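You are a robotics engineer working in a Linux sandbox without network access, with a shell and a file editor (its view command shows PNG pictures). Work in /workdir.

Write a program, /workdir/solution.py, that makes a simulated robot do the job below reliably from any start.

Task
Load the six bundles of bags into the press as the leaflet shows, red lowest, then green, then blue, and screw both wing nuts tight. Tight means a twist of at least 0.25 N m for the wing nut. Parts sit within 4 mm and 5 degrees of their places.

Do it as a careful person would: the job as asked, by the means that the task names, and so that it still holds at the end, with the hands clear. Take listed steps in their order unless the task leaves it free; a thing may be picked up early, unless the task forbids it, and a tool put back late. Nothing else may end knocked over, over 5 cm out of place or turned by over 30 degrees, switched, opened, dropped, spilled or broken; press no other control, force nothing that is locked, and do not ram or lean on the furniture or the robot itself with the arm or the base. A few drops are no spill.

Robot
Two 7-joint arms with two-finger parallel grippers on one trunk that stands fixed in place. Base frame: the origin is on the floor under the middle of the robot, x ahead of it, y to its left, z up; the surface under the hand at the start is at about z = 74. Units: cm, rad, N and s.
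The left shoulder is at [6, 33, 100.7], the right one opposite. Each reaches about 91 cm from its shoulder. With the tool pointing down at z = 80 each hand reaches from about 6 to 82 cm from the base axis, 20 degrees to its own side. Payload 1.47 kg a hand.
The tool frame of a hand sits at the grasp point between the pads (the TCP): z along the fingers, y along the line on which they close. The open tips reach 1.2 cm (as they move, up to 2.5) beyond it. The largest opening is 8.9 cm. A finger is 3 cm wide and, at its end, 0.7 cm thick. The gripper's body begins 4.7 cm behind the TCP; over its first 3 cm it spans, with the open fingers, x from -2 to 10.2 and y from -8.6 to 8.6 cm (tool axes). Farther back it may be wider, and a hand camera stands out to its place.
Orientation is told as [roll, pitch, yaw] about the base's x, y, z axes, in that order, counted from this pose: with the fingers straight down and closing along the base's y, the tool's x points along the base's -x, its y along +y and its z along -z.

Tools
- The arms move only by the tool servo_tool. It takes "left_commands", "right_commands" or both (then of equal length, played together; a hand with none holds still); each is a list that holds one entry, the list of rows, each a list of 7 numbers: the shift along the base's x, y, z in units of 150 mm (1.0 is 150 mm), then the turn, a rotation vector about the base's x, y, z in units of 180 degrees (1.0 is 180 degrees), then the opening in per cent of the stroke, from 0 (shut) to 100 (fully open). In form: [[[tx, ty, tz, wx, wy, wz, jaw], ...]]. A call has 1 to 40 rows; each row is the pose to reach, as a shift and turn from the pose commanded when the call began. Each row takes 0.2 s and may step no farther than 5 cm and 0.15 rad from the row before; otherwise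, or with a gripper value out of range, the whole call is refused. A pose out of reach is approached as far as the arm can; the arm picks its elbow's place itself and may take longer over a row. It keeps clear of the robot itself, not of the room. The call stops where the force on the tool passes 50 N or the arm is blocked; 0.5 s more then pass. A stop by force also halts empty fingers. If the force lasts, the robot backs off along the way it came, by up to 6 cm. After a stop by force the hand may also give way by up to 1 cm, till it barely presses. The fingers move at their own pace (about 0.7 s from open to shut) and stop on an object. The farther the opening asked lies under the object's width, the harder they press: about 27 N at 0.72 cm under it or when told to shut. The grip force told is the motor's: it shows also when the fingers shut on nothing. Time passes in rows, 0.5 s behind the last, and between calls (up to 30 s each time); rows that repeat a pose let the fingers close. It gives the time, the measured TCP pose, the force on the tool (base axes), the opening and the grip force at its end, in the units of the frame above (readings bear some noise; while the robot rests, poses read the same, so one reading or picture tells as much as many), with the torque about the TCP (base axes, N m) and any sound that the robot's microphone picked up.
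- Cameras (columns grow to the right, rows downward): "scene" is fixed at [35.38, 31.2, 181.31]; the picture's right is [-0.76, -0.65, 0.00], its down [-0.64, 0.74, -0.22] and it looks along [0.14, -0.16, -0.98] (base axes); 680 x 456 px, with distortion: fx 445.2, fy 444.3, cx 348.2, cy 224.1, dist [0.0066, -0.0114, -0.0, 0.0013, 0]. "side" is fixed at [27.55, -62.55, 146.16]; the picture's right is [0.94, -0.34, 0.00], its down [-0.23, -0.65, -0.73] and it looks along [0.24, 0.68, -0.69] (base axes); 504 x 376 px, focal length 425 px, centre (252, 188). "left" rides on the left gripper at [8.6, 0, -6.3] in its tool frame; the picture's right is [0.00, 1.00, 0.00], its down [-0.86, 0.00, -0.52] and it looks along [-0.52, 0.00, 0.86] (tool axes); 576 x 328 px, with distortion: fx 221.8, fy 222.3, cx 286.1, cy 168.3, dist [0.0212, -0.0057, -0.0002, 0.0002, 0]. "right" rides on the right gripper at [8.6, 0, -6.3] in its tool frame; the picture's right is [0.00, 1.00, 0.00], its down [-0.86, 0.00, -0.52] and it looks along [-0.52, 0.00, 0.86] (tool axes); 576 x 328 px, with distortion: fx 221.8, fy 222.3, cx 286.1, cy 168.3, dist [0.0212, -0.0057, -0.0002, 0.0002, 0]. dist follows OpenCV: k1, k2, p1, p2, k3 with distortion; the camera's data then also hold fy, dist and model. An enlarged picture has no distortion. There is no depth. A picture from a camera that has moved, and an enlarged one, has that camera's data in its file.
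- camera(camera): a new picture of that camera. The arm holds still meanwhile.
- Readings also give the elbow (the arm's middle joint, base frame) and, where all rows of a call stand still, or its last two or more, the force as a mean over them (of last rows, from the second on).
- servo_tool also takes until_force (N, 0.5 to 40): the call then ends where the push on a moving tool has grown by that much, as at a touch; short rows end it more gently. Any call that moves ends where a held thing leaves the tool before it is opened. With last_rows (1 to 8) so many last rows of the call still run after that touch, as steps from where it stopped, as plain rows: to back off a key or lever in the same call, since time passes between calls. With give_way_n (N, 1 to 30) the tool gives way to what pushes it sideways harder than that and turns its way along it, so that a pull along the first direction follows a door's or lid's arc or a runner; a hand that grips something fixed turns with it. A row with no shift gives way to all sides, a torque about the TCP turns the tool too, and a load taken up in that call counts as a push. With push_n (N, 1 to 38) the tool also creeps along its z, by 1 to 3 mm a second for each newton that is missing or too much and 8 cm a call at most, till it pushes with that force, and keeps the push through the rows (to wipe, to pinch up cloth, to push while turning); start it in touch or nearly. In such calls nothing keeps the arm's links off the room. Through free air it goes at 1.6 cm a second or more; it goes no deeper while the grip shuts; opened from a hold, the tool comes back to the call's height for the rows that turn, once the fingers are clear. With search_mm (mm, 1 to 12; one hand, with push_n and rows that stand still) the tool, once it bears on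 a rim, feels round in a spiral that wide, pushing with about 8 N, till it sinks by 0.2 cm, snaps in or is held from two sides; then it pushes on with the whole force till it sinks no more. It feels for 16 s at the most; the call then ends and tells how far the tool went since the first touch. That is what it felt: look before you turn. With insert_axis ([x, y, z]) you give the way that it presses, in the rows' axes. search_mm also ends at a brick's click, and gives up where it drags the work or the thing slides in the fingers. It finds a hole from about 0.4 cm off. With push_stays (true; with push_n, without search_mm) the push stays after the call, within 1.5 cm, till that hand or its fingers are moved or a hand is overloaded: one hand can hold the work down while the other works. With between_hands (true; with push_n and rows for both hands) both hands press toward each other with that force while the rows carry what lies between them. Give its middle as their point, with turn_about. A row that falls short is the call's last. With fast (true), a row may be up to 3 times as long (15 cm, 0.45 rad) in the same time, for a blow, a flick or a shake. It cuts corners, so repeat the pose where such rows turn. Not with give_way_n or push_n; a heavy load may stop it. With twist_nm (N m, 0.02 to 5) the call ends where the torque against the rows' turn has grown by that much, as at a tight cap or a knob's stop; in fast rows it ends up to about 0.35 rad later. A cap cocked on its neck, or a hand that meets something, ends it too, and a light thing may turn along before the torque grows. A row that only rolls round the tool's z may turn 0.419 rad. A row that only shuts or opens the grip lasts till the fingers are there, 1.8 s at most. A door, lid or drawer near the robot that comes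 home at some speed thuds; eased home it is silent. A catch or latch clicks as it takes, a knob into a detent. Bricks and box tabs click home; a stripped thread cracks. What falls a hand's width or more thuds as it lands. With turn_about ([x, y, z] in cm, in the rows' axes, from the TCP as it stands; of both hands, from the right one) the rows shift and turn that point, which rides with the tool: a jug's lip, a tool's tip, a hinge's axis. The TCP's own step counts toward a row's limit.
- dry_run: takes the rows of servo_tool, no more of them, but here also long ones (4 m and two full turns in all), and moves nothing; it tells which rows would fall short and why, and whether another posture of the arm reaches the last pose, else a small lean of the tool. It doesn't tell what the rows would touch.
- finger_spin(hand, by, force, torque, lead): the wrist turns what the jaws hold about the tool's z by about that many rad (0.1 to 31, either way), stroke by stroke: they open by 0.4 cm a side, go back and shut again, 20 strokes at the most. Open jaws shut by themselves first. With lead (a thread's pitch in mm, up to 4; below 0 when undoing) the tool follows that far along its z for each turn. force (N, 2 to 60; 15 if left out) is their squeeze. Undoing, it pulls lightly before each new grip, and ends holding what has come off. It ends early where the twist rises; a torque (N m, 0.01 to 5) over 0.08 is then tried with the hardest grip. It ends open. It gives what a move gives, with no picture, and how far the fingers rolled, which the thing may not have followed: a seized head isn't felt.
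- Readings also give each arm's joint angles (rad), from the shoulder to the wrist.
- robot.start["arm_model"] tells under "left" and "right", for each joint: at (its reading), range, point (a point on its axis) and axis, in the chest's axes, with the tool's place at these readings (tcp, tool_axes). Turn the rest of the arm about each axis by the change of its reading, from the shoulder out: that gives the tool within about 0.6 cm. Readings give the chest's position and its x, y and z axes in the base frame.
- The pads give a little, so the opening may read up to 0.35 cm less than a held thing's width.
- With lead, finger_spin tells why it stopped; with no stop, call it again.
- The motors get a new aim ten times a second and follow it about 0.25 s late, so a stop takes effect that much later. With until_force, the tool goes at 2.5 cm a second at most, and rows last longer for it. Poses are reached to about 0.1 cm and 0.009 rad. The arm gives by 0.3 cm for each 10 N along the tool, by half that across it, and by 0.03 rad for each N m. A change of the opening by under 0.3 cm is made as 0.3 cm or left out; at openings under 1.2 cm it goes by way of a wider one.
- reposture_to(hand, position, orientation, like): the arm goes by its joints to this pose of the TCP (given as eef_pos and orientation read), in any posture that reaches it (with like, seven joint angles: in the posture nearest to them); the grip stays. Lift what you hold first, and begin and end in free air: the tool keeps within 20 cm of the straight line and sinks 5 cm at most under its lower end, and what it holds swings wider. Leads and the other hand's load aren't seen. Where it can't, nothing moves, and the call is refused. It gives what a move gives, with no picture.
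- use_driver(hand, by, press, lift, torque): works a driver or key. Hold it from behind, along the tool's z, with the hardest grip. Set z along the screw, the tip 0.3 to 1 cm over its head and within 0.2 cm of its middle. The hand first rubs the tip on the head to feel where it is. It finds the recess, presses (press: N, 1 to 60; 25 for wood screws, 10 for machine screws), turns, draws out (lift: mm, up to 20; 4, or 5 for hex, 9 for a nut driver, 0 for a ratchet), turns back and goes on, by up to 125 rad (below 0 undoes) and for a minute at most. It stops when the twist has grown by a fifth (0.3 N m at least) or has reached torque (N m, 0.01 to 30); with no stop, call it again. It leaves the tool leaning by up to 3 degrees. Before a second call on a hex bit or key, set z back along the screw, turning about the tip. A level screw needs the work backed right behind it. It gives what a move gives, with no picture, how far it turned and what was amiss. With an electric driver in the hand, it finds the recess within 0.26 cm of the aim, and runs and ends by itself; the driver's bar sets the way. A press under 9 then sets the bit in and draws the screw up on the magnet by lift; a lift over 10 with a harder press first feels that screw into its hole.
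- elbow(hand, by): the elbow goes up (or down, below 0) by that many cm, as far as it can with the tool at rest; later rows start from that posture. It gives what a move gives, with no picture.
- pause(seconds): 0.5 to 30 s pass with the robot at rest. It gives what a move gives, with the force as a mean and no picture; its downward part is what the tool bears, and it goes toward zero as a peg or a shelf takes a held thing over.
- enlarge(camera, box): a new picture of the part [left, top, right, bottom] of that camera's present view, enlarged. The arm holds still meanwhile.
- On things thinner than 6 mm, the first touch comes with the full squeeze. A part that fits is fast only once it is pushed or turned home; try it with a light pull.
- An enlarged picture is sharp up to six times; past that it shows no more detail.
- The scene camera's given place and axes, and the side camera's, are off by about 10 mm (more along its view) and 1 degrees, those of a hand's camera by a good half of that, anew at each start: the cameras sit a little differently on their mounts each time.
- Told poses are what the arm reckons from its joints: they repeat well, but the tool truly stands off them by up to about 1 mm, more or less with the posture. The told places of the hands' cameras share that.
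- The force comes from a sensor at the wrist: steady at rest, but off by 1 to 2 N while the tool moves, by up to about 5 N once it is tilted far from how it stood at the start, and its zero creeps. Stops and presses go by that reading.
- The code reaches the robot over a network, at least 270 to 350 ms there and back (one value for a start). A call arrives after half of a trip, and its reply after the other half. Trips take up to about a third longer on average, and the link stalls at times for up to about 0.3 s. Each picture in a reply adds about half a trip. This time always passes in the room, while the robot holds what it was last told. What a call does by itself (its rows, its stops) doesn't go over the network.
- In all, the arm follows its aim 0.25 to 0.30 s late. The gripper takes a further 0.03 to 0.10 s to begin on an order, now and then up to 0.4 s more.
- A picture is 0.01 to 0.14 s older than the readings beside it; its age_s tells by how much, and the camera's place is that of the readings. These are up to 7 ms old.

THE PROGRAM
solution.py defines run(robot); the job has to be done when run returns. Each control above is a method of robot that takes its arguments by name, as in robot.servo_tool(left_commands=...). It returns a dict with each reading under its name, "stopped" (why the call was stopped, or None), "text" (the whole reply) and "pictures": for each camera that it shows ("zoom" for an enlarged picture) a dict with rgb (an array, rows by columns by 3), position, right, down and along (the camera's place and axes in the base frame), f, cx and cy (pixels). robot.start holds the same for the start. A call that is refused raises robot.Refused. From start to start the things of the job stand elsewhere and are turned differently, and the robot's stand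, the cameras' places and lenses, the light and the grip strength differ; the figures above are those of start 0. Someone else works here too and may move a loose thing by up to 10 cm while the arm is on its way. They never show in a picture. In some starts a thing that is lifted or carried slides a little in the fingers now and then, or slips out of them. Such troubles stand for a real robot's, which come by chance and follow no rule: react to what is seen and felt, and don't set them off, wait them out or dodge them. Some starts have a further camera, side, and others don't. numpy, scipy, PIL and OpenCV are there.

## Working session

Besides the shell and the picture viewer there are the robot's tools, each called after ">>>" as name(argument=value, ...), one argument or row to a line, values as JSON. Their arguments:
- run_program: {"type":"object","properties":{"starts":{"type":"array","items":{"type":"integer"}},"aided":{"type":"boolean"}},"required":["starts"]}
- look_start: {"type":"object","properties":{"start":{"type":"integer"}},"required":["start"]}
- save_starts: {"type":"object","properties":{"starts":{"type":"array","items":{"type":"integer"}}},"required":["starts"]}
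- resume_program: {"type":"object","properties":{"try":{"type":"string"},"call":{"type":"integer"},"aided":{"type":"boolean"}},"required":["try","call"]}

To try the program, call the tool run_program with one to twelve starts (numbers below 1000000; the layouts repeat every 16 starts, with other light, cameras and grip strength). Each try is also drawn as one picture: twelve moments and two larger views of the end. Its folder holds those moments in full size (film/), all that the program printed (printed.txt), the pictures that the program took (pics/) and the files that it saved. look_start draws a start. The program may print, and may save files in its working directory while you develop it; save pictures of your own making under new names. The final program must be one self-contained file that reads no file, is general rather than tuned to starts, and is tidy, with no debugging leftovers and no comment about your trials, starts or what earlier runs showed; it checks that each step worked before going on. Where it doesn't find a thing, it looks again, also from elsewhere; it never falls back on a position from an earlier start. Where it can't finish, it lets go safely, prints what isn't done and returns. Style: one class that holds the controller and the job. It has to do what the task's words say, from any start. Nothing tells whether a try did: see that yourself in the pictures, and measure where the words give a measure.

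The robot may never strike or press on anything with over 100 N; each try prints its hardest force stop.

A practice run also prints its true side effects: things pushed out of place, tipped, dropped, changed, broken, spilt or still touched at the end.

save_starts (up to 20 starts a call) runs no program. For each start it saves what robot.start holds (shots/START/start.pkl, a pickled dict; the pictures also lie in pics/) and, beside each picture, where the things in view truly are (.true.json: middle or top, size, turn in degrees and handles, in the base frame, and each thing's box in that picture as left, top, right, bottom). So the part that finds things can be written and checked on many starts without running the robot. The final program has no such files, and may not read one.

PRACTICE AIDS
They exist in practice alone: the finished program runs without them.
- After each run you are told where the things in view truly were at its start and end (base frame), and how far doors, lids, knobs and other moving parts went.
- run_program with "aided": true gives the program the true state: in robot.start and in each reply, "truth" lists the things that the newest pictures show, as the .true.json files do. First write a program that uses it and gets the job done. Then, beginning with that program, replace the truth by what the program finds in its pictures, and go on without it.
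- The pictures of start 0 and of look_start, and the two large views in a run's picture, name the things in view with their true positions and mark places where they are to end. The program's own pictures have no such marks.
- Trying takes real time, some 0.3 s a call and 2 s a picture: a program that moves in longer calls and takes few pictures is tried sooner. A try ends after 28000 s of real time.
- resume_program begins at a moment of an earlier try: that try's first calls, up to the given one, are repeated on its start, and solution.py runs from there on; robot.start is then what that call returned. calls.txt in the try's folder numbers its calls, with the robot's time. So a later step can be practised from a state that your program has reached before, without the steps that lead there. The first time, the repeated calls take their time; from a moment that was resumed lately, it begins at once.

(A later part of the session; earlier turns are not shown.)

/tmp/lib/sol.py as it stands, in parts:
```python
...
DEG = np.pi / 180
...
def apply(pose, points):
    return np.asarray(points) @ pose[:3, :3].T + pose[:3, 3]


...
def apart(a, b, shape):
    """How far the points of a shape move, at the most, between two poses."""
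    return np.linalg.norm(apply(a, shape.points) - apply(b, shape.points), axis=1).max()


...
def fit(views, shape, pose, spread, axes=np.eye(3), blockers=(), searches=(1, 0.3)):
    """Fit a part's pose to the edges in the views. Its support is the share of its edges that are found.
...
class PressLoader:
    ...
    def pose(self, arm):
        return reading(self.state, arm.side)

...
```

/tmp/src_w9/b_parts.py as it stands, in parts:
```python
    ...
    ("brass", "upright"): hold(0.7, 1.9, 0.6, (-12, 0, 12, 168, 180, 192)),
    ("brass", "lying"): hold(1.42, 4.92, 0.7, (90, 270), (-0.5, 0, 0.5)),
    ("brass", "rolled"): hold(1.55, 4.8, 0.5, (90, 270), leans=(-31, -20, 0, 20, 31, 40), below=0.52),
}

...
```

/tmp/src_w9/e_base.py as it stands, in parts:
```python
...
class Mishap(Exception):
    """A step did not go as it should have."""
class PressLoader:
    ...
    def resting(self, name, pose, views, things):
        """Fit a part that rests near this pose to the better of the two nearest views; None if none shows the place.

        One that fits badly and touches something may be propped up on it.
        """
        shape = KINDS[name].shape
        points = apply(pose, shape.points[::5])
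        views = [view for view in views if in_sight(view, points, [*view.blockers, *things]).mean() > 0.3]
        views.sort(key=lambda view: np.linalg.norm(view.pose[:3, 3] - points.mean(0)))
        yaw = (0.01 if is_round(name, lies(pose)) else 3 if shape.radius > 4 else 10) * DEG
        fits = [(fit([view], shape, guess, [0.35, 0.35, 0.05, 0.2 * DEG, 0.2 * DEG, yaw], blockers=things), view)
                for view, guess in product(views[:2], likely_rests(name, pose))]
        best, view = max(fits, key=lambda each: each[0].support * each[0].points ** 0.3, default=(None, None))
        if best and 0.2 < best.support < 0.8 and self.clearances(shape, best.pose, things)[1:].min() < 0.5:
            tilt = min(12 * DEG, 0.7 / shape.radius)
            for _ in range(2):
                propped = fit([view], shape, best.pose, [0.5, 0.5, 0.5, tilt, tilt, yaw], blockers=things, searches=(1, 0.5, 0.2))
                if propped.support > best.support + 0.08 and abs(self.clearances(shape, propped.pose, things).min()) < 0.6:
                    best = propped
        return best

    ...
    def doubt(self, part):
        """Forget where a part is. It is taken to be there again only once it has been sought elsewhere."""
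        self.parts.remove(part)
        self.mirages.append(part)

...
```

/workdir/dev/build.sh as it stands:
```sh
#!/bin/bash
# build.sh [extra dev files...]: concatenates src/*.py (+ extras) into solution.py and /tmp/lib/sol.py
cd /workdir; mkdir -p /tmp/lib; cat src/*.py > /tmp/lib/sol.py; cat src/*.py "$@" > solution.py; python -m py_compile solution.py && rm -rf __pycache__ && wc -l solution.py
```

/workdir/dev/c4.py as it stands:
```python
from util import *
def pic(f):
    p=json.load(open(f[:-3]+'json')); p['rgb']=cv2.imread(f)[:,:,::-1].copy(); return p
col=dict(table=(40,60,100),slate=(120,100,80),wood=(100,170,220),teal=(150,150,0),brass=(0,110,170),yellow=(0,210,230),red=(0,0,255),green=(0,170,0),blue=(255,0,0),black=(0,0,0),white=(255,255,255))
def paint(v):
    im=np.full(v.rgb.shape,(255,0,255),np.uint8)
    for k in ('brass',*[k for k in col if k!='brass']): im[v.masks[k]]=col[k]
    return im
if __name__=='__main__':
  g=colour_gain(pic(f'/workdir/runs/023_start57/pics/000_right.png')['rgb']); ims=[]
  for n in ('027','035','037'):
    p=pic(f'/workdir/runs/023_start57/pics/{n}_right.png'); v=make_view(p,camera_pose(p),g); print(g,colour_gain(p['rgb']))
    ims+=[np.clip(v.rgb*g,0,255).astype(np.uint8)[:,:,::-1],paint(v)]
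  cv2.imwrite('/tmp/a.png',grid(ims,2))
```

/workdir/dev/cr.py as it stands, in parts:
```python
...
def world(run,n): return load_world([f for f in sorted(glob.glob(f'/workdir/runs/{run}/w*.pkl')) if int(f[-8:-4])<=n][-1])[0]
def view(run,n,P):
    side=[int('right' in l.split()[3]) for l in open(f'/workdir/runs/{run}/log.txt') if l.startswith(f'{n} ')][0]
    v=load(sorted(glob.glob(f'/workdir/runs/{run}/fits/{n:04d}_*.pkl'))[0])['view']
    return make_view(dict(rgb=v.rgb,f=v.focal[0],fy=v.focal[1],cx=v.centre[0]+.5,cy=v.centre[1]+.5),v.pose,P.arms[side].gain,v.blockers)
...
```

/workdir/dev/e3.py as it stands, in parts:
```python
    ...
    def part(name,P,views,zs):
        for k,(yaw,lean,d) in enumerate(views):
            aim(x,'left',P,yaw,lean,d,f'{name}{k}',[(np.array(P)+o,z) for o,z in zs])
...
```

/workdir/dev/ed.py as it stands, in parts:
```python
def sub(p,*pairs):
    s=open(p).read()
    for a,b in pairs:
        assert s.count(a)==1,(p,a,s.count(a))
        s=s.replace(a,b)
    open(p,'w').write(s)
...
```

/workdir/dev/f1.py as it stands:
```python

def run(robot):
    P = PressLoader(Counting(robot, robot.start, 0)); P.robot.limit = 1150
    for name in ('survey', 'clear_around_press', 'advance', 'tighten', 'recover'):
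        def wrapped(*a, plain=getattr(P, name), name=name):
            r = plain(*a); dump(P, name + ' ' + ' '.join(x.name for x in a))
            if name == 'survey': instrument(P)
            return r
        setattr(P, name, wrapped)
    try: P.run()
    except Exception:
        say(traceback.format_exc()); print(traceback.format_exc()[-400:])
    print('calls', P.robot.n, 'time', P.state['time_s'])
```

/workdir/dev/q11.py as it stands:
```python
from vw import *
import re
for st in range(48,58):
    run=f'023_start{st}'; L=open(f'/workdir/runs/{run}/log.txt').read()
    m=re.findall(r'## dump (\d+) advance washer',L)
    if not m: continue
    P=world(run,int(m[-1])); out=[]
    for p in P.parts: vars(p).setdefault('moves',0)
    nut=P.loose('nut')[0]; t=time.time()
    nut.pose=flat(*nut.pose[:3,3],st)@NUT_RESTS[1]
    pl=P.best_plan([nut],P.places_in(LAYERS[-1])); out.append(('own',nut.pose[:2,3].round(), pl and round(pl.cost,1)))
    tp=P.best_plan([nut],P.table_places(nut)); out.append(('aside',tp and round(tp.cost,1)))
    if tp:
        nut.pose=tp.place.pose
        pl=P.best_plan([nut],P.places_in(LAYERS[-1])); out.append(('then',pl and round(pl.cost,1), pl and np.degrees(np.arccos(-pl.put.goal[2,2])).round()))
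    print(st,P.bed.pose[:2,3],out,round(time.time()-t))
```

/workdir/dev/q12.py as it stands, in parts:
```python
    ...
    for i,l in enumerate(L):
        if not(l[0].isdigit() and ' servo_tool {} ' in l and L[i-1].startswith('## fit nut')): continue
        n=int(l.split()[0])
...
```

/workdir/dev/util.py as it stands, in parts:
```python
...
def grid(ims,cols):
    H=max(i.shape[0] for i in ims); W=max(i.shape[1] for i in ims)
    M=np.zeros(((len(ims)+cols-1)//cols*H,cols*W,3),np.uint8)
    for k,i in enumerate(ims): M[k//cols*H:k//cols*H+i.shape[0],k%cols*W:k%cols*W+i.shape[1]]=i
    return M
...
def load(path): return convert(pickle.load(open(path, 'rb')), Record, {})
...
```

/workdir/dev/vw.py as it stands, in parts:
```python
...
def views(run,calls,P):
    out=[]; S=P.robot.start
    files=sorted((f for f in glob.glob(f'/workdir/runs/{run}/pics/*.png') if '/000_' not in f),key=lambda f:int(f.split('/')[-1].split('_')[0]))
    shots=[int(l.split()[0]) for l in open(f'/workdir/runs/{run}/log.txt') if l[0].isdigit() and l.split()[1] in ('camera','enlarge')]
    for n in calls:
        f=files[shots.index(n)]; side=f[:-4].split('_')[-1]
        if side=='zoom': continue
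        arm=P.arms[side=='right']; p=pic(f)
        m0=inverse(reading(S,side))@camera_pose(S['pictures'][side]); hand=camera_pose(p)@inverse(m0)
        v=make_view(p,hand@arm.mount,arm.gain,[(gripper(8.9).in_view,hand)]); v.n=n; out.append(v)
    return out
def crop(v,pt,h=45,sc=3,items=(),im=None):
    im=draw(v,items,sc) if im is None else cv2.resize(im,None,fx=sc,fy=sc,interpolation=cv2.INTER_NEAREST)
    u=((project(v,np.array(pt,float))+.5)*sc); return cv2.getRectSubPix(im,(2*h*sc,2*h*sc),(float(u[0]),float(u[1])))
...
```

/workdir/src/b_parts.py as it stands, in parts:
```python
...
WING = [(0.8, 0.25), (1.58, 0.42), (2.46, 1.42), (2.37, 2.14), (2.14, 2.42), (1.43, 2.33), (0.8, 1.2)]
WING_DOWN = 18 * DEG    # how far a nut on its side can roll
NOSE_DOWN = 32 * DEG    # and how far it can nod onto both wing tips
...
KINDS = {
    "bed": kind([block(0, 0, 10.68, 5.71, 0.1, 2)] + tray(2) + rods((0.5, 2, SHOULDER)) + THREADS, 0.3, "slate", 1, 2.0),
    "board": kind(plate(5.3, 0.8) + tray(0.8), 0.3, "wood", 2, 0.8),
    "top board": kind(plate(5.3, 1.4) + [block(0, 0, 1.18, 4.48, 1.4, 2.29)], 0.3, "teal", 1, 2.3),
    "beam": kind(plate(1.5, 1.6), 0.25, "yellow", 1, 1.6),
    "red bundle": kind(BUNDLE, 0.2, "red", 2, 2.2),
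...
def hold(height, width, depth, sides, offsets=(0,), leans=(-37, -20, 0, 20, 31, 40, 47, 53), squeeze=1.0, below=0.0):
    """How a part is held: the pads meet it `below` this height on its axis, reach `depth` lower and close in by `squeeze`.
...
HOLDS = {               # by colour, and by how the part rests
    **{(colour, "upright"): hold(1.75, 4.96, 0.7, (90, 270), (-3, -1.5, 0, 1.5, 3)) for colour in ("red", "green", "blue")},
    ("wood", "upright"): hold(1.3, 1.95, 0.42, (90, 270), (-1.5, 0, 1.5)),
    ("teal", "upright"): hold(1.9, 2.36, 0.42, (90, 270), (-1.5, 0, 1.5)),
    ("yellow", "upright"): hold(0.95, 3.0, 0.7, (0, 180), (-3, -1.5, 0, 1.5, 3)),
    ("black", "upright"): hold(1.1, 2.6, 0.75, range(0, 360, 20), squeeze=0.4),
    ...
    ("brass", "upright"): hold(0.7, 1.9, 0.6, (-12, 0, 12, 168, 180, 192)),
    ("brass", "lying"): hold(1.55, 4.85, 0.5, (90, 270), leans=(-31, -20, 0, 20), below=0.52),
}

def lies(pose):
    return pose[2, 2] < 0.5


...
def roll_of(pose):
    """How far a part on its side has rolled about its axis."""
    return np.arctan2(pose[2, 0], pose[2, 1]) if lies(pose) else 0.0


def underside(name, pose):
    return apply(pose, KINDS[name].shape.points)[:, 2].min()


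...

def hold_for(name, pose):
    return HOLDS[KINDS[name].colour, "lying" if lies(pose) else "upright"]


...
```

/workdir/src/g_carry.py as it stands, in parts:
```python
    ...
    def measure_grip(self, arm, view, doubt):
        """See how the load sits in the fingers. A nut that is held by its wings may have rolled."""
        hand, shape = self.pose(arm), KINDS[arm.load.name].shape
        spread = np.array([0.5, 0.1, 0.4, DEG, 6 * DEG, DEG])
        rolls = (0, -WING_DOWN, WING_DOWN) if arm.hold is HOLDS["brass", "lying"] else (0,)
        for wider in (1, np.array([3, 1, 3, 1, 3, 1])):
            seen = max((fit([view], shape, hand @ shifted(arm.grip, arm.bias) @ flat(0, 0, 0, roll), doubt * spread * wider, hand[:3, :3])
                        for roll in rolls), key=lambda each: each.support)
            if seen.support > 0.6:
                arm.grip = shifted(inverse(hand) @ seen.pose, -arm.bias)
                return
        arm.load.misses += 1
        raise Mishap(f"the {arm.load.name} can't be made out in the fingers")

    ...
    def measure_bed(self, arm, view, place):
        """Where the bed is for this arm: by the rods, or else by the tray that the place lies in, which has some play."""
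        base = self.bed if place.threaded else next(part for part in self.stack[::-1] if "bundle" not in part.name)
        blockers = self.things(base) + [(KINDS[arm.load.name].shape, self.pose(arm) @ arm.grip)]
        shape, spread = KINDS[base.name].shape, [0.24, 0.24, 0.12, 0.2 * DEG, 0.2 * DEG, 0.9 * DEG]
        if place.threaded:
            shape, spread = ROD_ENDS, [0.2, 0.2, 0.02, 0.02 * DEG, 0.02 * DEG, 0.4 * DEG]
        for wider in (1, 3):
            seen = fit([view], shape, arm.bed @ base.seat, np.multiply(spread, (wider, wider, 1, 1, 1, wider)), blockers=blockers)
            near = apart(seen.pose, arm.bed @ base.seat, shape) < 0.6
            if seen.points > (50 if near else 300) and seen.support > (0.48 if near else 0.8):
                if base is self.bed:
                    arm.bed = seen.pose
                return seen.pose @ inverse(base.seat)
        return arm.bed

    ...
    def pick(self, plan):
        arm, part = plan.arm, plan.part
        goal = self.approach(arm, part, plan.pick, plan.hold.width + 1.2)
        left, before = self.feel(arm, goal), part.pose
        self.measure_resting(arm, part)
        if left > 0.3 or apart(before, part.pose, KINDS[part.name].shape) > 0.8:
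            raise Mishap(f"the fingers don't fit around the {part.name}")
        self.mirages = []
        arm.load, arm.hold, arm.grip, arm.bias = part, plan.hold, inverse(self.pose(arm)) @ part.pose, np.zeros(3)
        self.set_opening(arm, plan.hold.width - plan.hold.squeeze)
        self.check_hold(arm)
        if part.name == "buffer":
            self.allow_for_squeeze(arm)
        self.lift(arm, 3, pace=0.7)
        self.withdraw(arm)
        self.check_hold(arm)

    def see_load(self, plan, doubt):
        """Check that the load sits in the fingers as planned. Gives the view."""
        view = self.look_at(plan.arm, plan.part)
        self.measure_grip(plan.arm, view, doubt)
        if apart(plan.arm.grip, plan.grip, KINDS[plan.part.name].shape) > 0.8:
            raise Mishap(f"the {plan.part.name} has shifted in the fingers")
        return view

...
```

View /tmp/a.png

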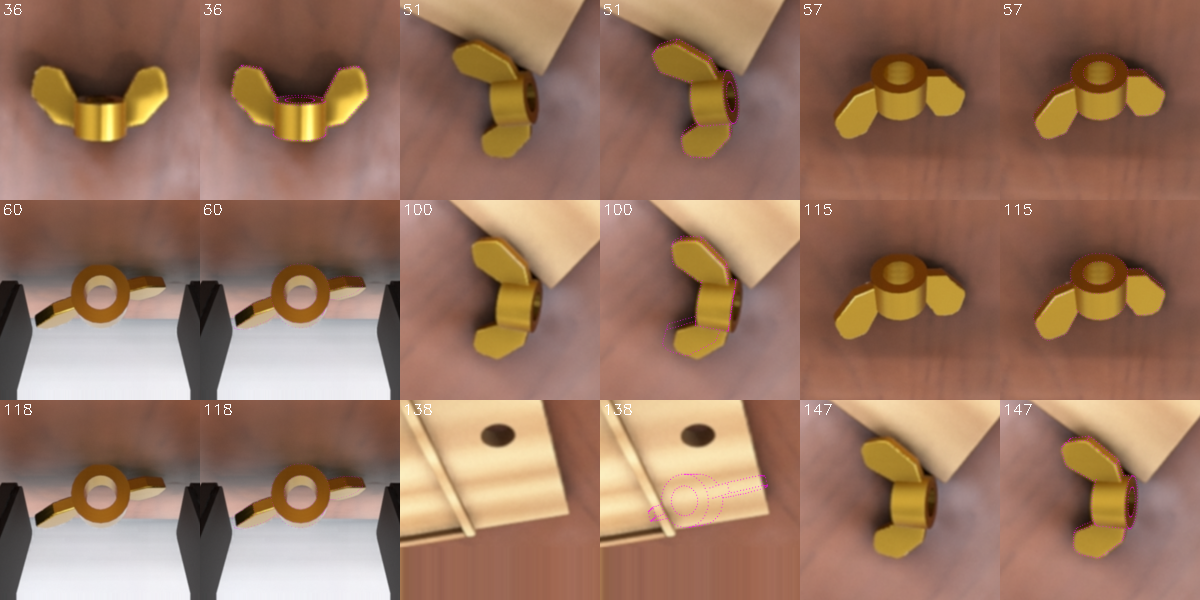

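```bash
cd /workdir/dev; cat > q13.py <<'E'
from vw import *
import re,os
sh=KINDS['nut'].shape; H=[]; low=[]
for d in sorted(glob.glob('/workdir/runs/02[2-9]_start*')):
    if not os.path.exists(d+'/fits'): continue
    L=[l for l in open(d+'/log.txt') if not l.startswith('      |')]
    for i,l in enumerate(L[:-5]):
        if l[0].isdigit() and ' enlarge ' in l and all(x.startswith('## fit nut') for x in L[i+1:i+5]):
            n=int(l.split()[0]); s=max(float(x.split()[4]) for x in L[i+1:i+5])
            F=sorted(glob.glob(f'{d}/fits/{n:04d}_*.pkl'),key=lambda f:int(f[:-4].split('_')[-1]))[:4]
            f0=load(F[0])
            if f0['pose'][2,3]>80 or not lies(f0['pose']): continue
            H.append(s)
            if s<0.78: low.append((d[-11:],n,F))
print(np.histogram(H,np.arange(0,1.05,.05))[0])
ims=[]
for run,n,F in low:
    F=[load(f) for f in F]; b=max(F,key=lambda f:f['result'].support*f['result'].points**.3); best=b['result']; v=b['view']; s0=best.support
    for _ in range(2):
        p=fit([v],sh,best.pose,[.3,.3,.3,10*DEG,10*DEG,8*DEG],blockers=b['blockers'],searches=(1,.5,.2))
        if p.support>best.support+.03: best=p
    pt=apply(best.pose,sh.middle); h=int(1.3*sh.radius*v.focal[0]/np.linalg.norm(pt-v.pose[:3,3]))
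    im=cv2.resize(crop(v,pt,h,3,[(sh,best.pose)]),(170,170),interpolation=cv2.INTER_AREA)
    cv2.putText(im,f'{run[-2:]}/{n} {s0:.2f}>{best.support:.2f}',(2,14),0,.45,(255,255,255)); cv2.putText(im,f'{best.pose[2,0]:.2f} {best.pose[2,2]:.2f} z{underside("nut",best.pose)-74:.2f}',(2,164),0,.45,(255,255,255)); ims.append(im)
print(len(ims)); cv2.imwrite('/tmp/a.png',grid(ims[:42],7))
E
python q13.py
```

```text
[ 0  0  0  0  0  0  0  1  0  0  2  2  0  3  2 16 39 45 78 11]
15
```

View /tmp/a.png

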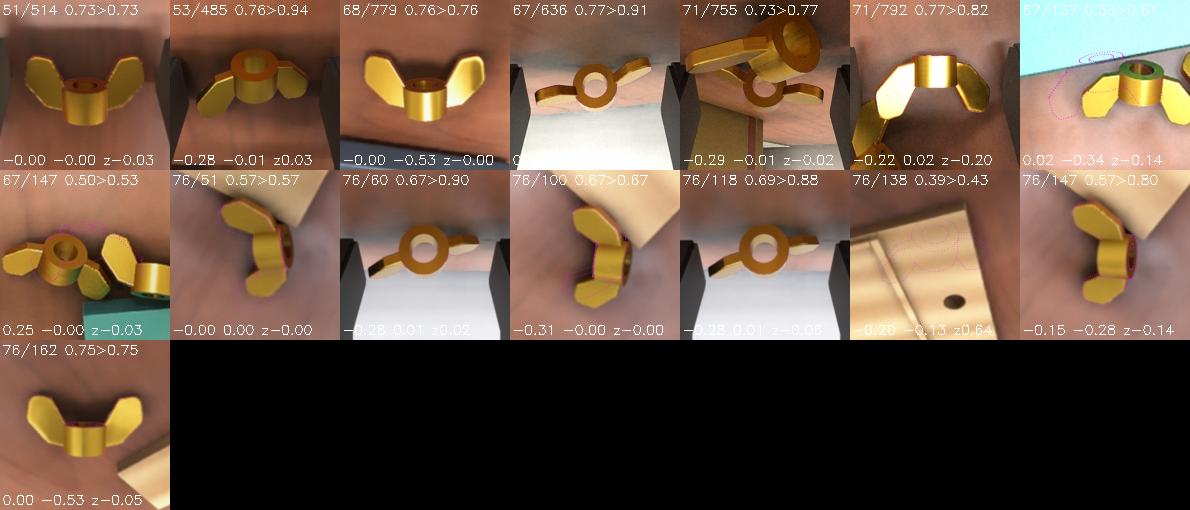

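```bash
cd /workdir/dev; cat > q14.py <<'E'
from vw import *
sh=KINDS['nut'].shape
for run,n in (('028_start76',51),('028_start76',100),('028_start76',147),('028_start76',138),('028_start67',147),('028_start67',137)):
    F=[load(f) for f in sorted(glob.glob(f'/workdir/runs/{run}/fits/{n:04d}_*.pkl'),key=lambda f:int(f[:-4].split('_')[-1]))[:4]]
    out=[]
    for b in F:
        best=b['result']; v=b['view']
        for _ in range(2):
            p=fit([v],sh,best.pose,[.5,.5,.5,12*DEG,12*DEG,10*DEG],blockers=b['blockers'],searches=(1,.5,.2))
            if p.support>best.support+.03: best=p
        out.append(f'{b["result"].support:.2f}>{best.support:.2f} ({best.pose[2,0]:.2f} {best.pose[2,2]:.2f} z{underside("nut",best.pose)-74:.2f})')
    print(n,*out)
E
python q14.py
```

```text
51 0.57>0.57 (-0.00 0.00 z-0.00) 0.52>0.80 (-0.15 -0.28 z-0.14) 0.42>0.61 (0.35 0.01 z-0.97) 0.56>0.81 (-0.15 -0.29 z-0.18)
100 0.58>0.73 (-0.05 -0.10 z-0.43) 0.67>0.67 (-0.31 -0.00 z-0.00) 0.58>0.58 (0.31 -0.00 z0.01) 0.54>0.80 (-0.15 -0.29 z-0.09)
147 0.54>0.78 (-0.15 -0.28 z-0.13) 0.59>0.79 (-0.15 -0.28 z-0.10) 0.54>0.78 (-0.15 -0.28 z-0.13) 0.57>0.78 (-0.15 -0.28 z-0.14)
138 0.39>0.55 (-0.13 0.55 z1.07) 0.27>0.46 (-0.09 0.55 z0.36) 0.30>0.45 (0.22 0.33 z0.25) 0.32>0.38 (-0.20 -0.40 z0.49)
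147 0.42>0.57 (0.17 0.26 z-0.37) 0.49>0.49 (-0.31 -0.00 z-0.00) 0.50>0.50 (0.31 -0.00 z0.01) 0.40>0.54 (-0.13 -0.19 z1.01)
137 0.35>0.55 (-0.01 -0.09 z0.21) 0.46>0.46 (-0.31 0.00 z0.00) 0.38>0.56 (0.11 -0.08 z0.11) 0.53>0.58 (-0.04 -0.33 z-0.15)
```

```bash
cd /workdir/dev; cat > /tmp/e2.py <<'E'
import sys; sys.path.insert(0,'/workdir/dev')
from ed import *
S='/workdir/src/'
sub(S+'b_parts.py',
('''    ("brass", "lying"): hold(1.55, 4.85, 0.5, (90, 270), leans=(-31, -20, 0, 20), below=0.52),
''','''    ("brass", "lying"): hold(1.42, 4.92, 0.7, (90, 270), (-0.5, 0, 0.5)),
    ("brass", "rolled"): hold(1.55, 4.85, 0.5, (90, 270), (-0.5, 0, 0.5), leans=(0,), below=0.52),
'''),
('WING_DOWN = 18 * DEG    #','WING_DOWN = 16.5 * DEG  #'),
('''def hold_for(name, pose):
    return HOLDS[KINDS[name].colour, "lying" if lies(pose) else "upright"]
''','''def wing_down(name, pose):
    return name == "nut" and abs(roll_of(pose)) > WING_DOWN / 2


def hold_for(name, pose):
    return HOLDS[KINDS[name].colour, "rolled" if wing_down(name, pose) else "lying" if lies(pose) else "upright"]
'''))
sub(S+'e_base.py',
('''        One that fits badly and touches something may be propped up on it.
''','''        A nut's roll hardly shows from above, so one that was seen before gets the benefit of the doubt.
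        A part that fits badly and touches something may be propped up on it.
'''),
('''        best, view = max(fits, key=lambda each: each[0].support * each[0].points ** 0.3, default=(None, None))
''','''        best, view = max(fits, default=(None, None), key=lambda each: each[0].support * each[0].points ** 0.3
                         * (1 + 0.12 * (roll_of(each[0].pose) * roll_of(pose) > 0.04)))
'''),
('''            for _ in range(2):
                propped = fit([view], shape, best.pose, [0.5''','''            for guess in [each for each, where in fits if where is view and each.support > 0.75 * best.support] + [None]:
                propped = fit([view], shape, (guess or best).pose, [0.5'''),
('if propped.support > best.support + 0.08 and','if propped.support > best.support + 0.07 and'))
sub(S+'g_carry.py',
('''if arm.hold is HOLDS["brass", "lying"] else (0,)''','''if arm.load.name == "nut" and lies(arm.load.pose) else (0,)'''),
('''        self.mirages = []
        arm.load''','''        if wing_down(part.name, part.pose) and plan.hold is not hold_for(part.name, part.pose):
            raise Mishap("a nut has rolled onto one wing")
        self.mirages = []
        arm.load'''),
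('''        if left > 0.3 or apart(before, part.pose, KINDS[part.name].shape) > 0.8:''','''        if left > 0.3 or apart(before, part.pose, KINDS[part.name].shape) > 0.9:'''),
('''KINDS[plan.part.name].shape) > 0.8:''','''KINDS[plan.part.name].shape) > 0.9:'''))
E
python /tmp/e2.py; ./build.sh dev/h.py dev/f1.py; cat > q15.py <<'E'
from cr import *
for run,n in (('028_start76',51),('028_start76',60),('028_start76',100),('028_start76',118),('028_start76',147),('028_start76',138),('028_start67',147),('028_start67',137),('027_start67',648),('027_start67',660),('027_start67',654)):
    P=world(run,n); v=view(run,n,P); F=[load(f) for f in sorted(glob.glob(f'/workdir/runs/{run}/fits/{n:04d}_*.pkl'),key=lambda f:int(f[:-4].split('_')[-1]))[:4]]
    f=F[2] if run=='027_start67' else F[0]; t=time.time()
    r=P.resting('nut',f['pose'],[v],f['blockers']); print(run,n,round(r.support,2),r.pose[2,:3].round(2),round(time.time()-t,2))
E
python q15.py; sed -i 's/NUT_RESTS\[1\]/NUT_RESTS[int(sys.argv[1])]/' q11.py; python q11.py 1 | sed 's/np.float64//g'
```

```text
2133 solution.py
028_start76 51 0.81 [-0.15  0.95 -0.28] 0.61
028_start76 60 0.87 [-0.28  0.96  0.  ] 0.2
028_start76 100 0.73 [-0.05  0.99 -0.1 ] 0.55
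028_start76 118 0.87 [-0.28  0.96  0.  ] 0.23
028_start76 147 0.78 [-0.15  0.95 -0.28] 0.55
028_start76 138 0.55 [-0.13  0.83  0.55] 0.5
028_start67 147 0.51 [0.28 0.96 0.  ] 0.21
028_start67 137 0.53 [-0.    0.85 -0.53] 0.39
027_start67 648 0.89 [0.28 0.96 0.  ] 0.22
027_start67 660 0.9 [0.28 0.96 0.  ] 0.2
027_start67 654 0.93 [ 0.28  0.96 -0.  ] 0.22
48 [63.463 10.841] [('own', array([ 82., -21.]), None), ('aside', None)] 0
49 [64.552  4.169] [('own', array([ 55., -11.]), (1.8)), ('aside', (1.1)), ('then', (1.3), (90.0))] 3
50 [63.994 15.454] [('own', array([53.,  4.]), (2.1)), ('aside', (1.5)), ('then', (1.4), (90.0))] 4
51 [64.049  1.244] [('own', array([ 82., -28.]), None), ('aside', None)] 0
52 [61.046  3.139] [('own', array([ 62., -26.]), (1.2)), ('aside', (0.6)), ('then', (1.2), (90.0))] 1
53 [62.15   3.597] [('own', array([ 50., -37.]), (1.3)), ('aside', (0.2)), ('then', (4.6), (90.0))] 2
54 [64.247  5.74 ] [('own', array([ 49., -29.]), (1.3)), ('aside', (0.5)), ('then', (4.9), (90.0))] 2
55 [64.971  4.126] [('own', array([ 64., -36.]), (4.5)), ('aside', (0.2)), ('then', (4.7), (90.0))] 2
56 [63.836 13.062] [('own', array([ 75., -32.]), (1.6)), ('aside', (1.4)), ('then', (5.2), (90.0))] 2
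```

```bash
cd /workdir/dev; sed -i 's/limit = 1150/limit = 1700/' f1.py; ./build.sh dev/h.py dev/f1.py; python names.py
```

```text
2133 solution.py
unknown self attrs set()
unused methods {'__getattr__', '__init__'}
undefined set()
unused {None, 'restore', '_', 'time', 'json', 'ft', 'p6', 'sys', 'fill'}
```

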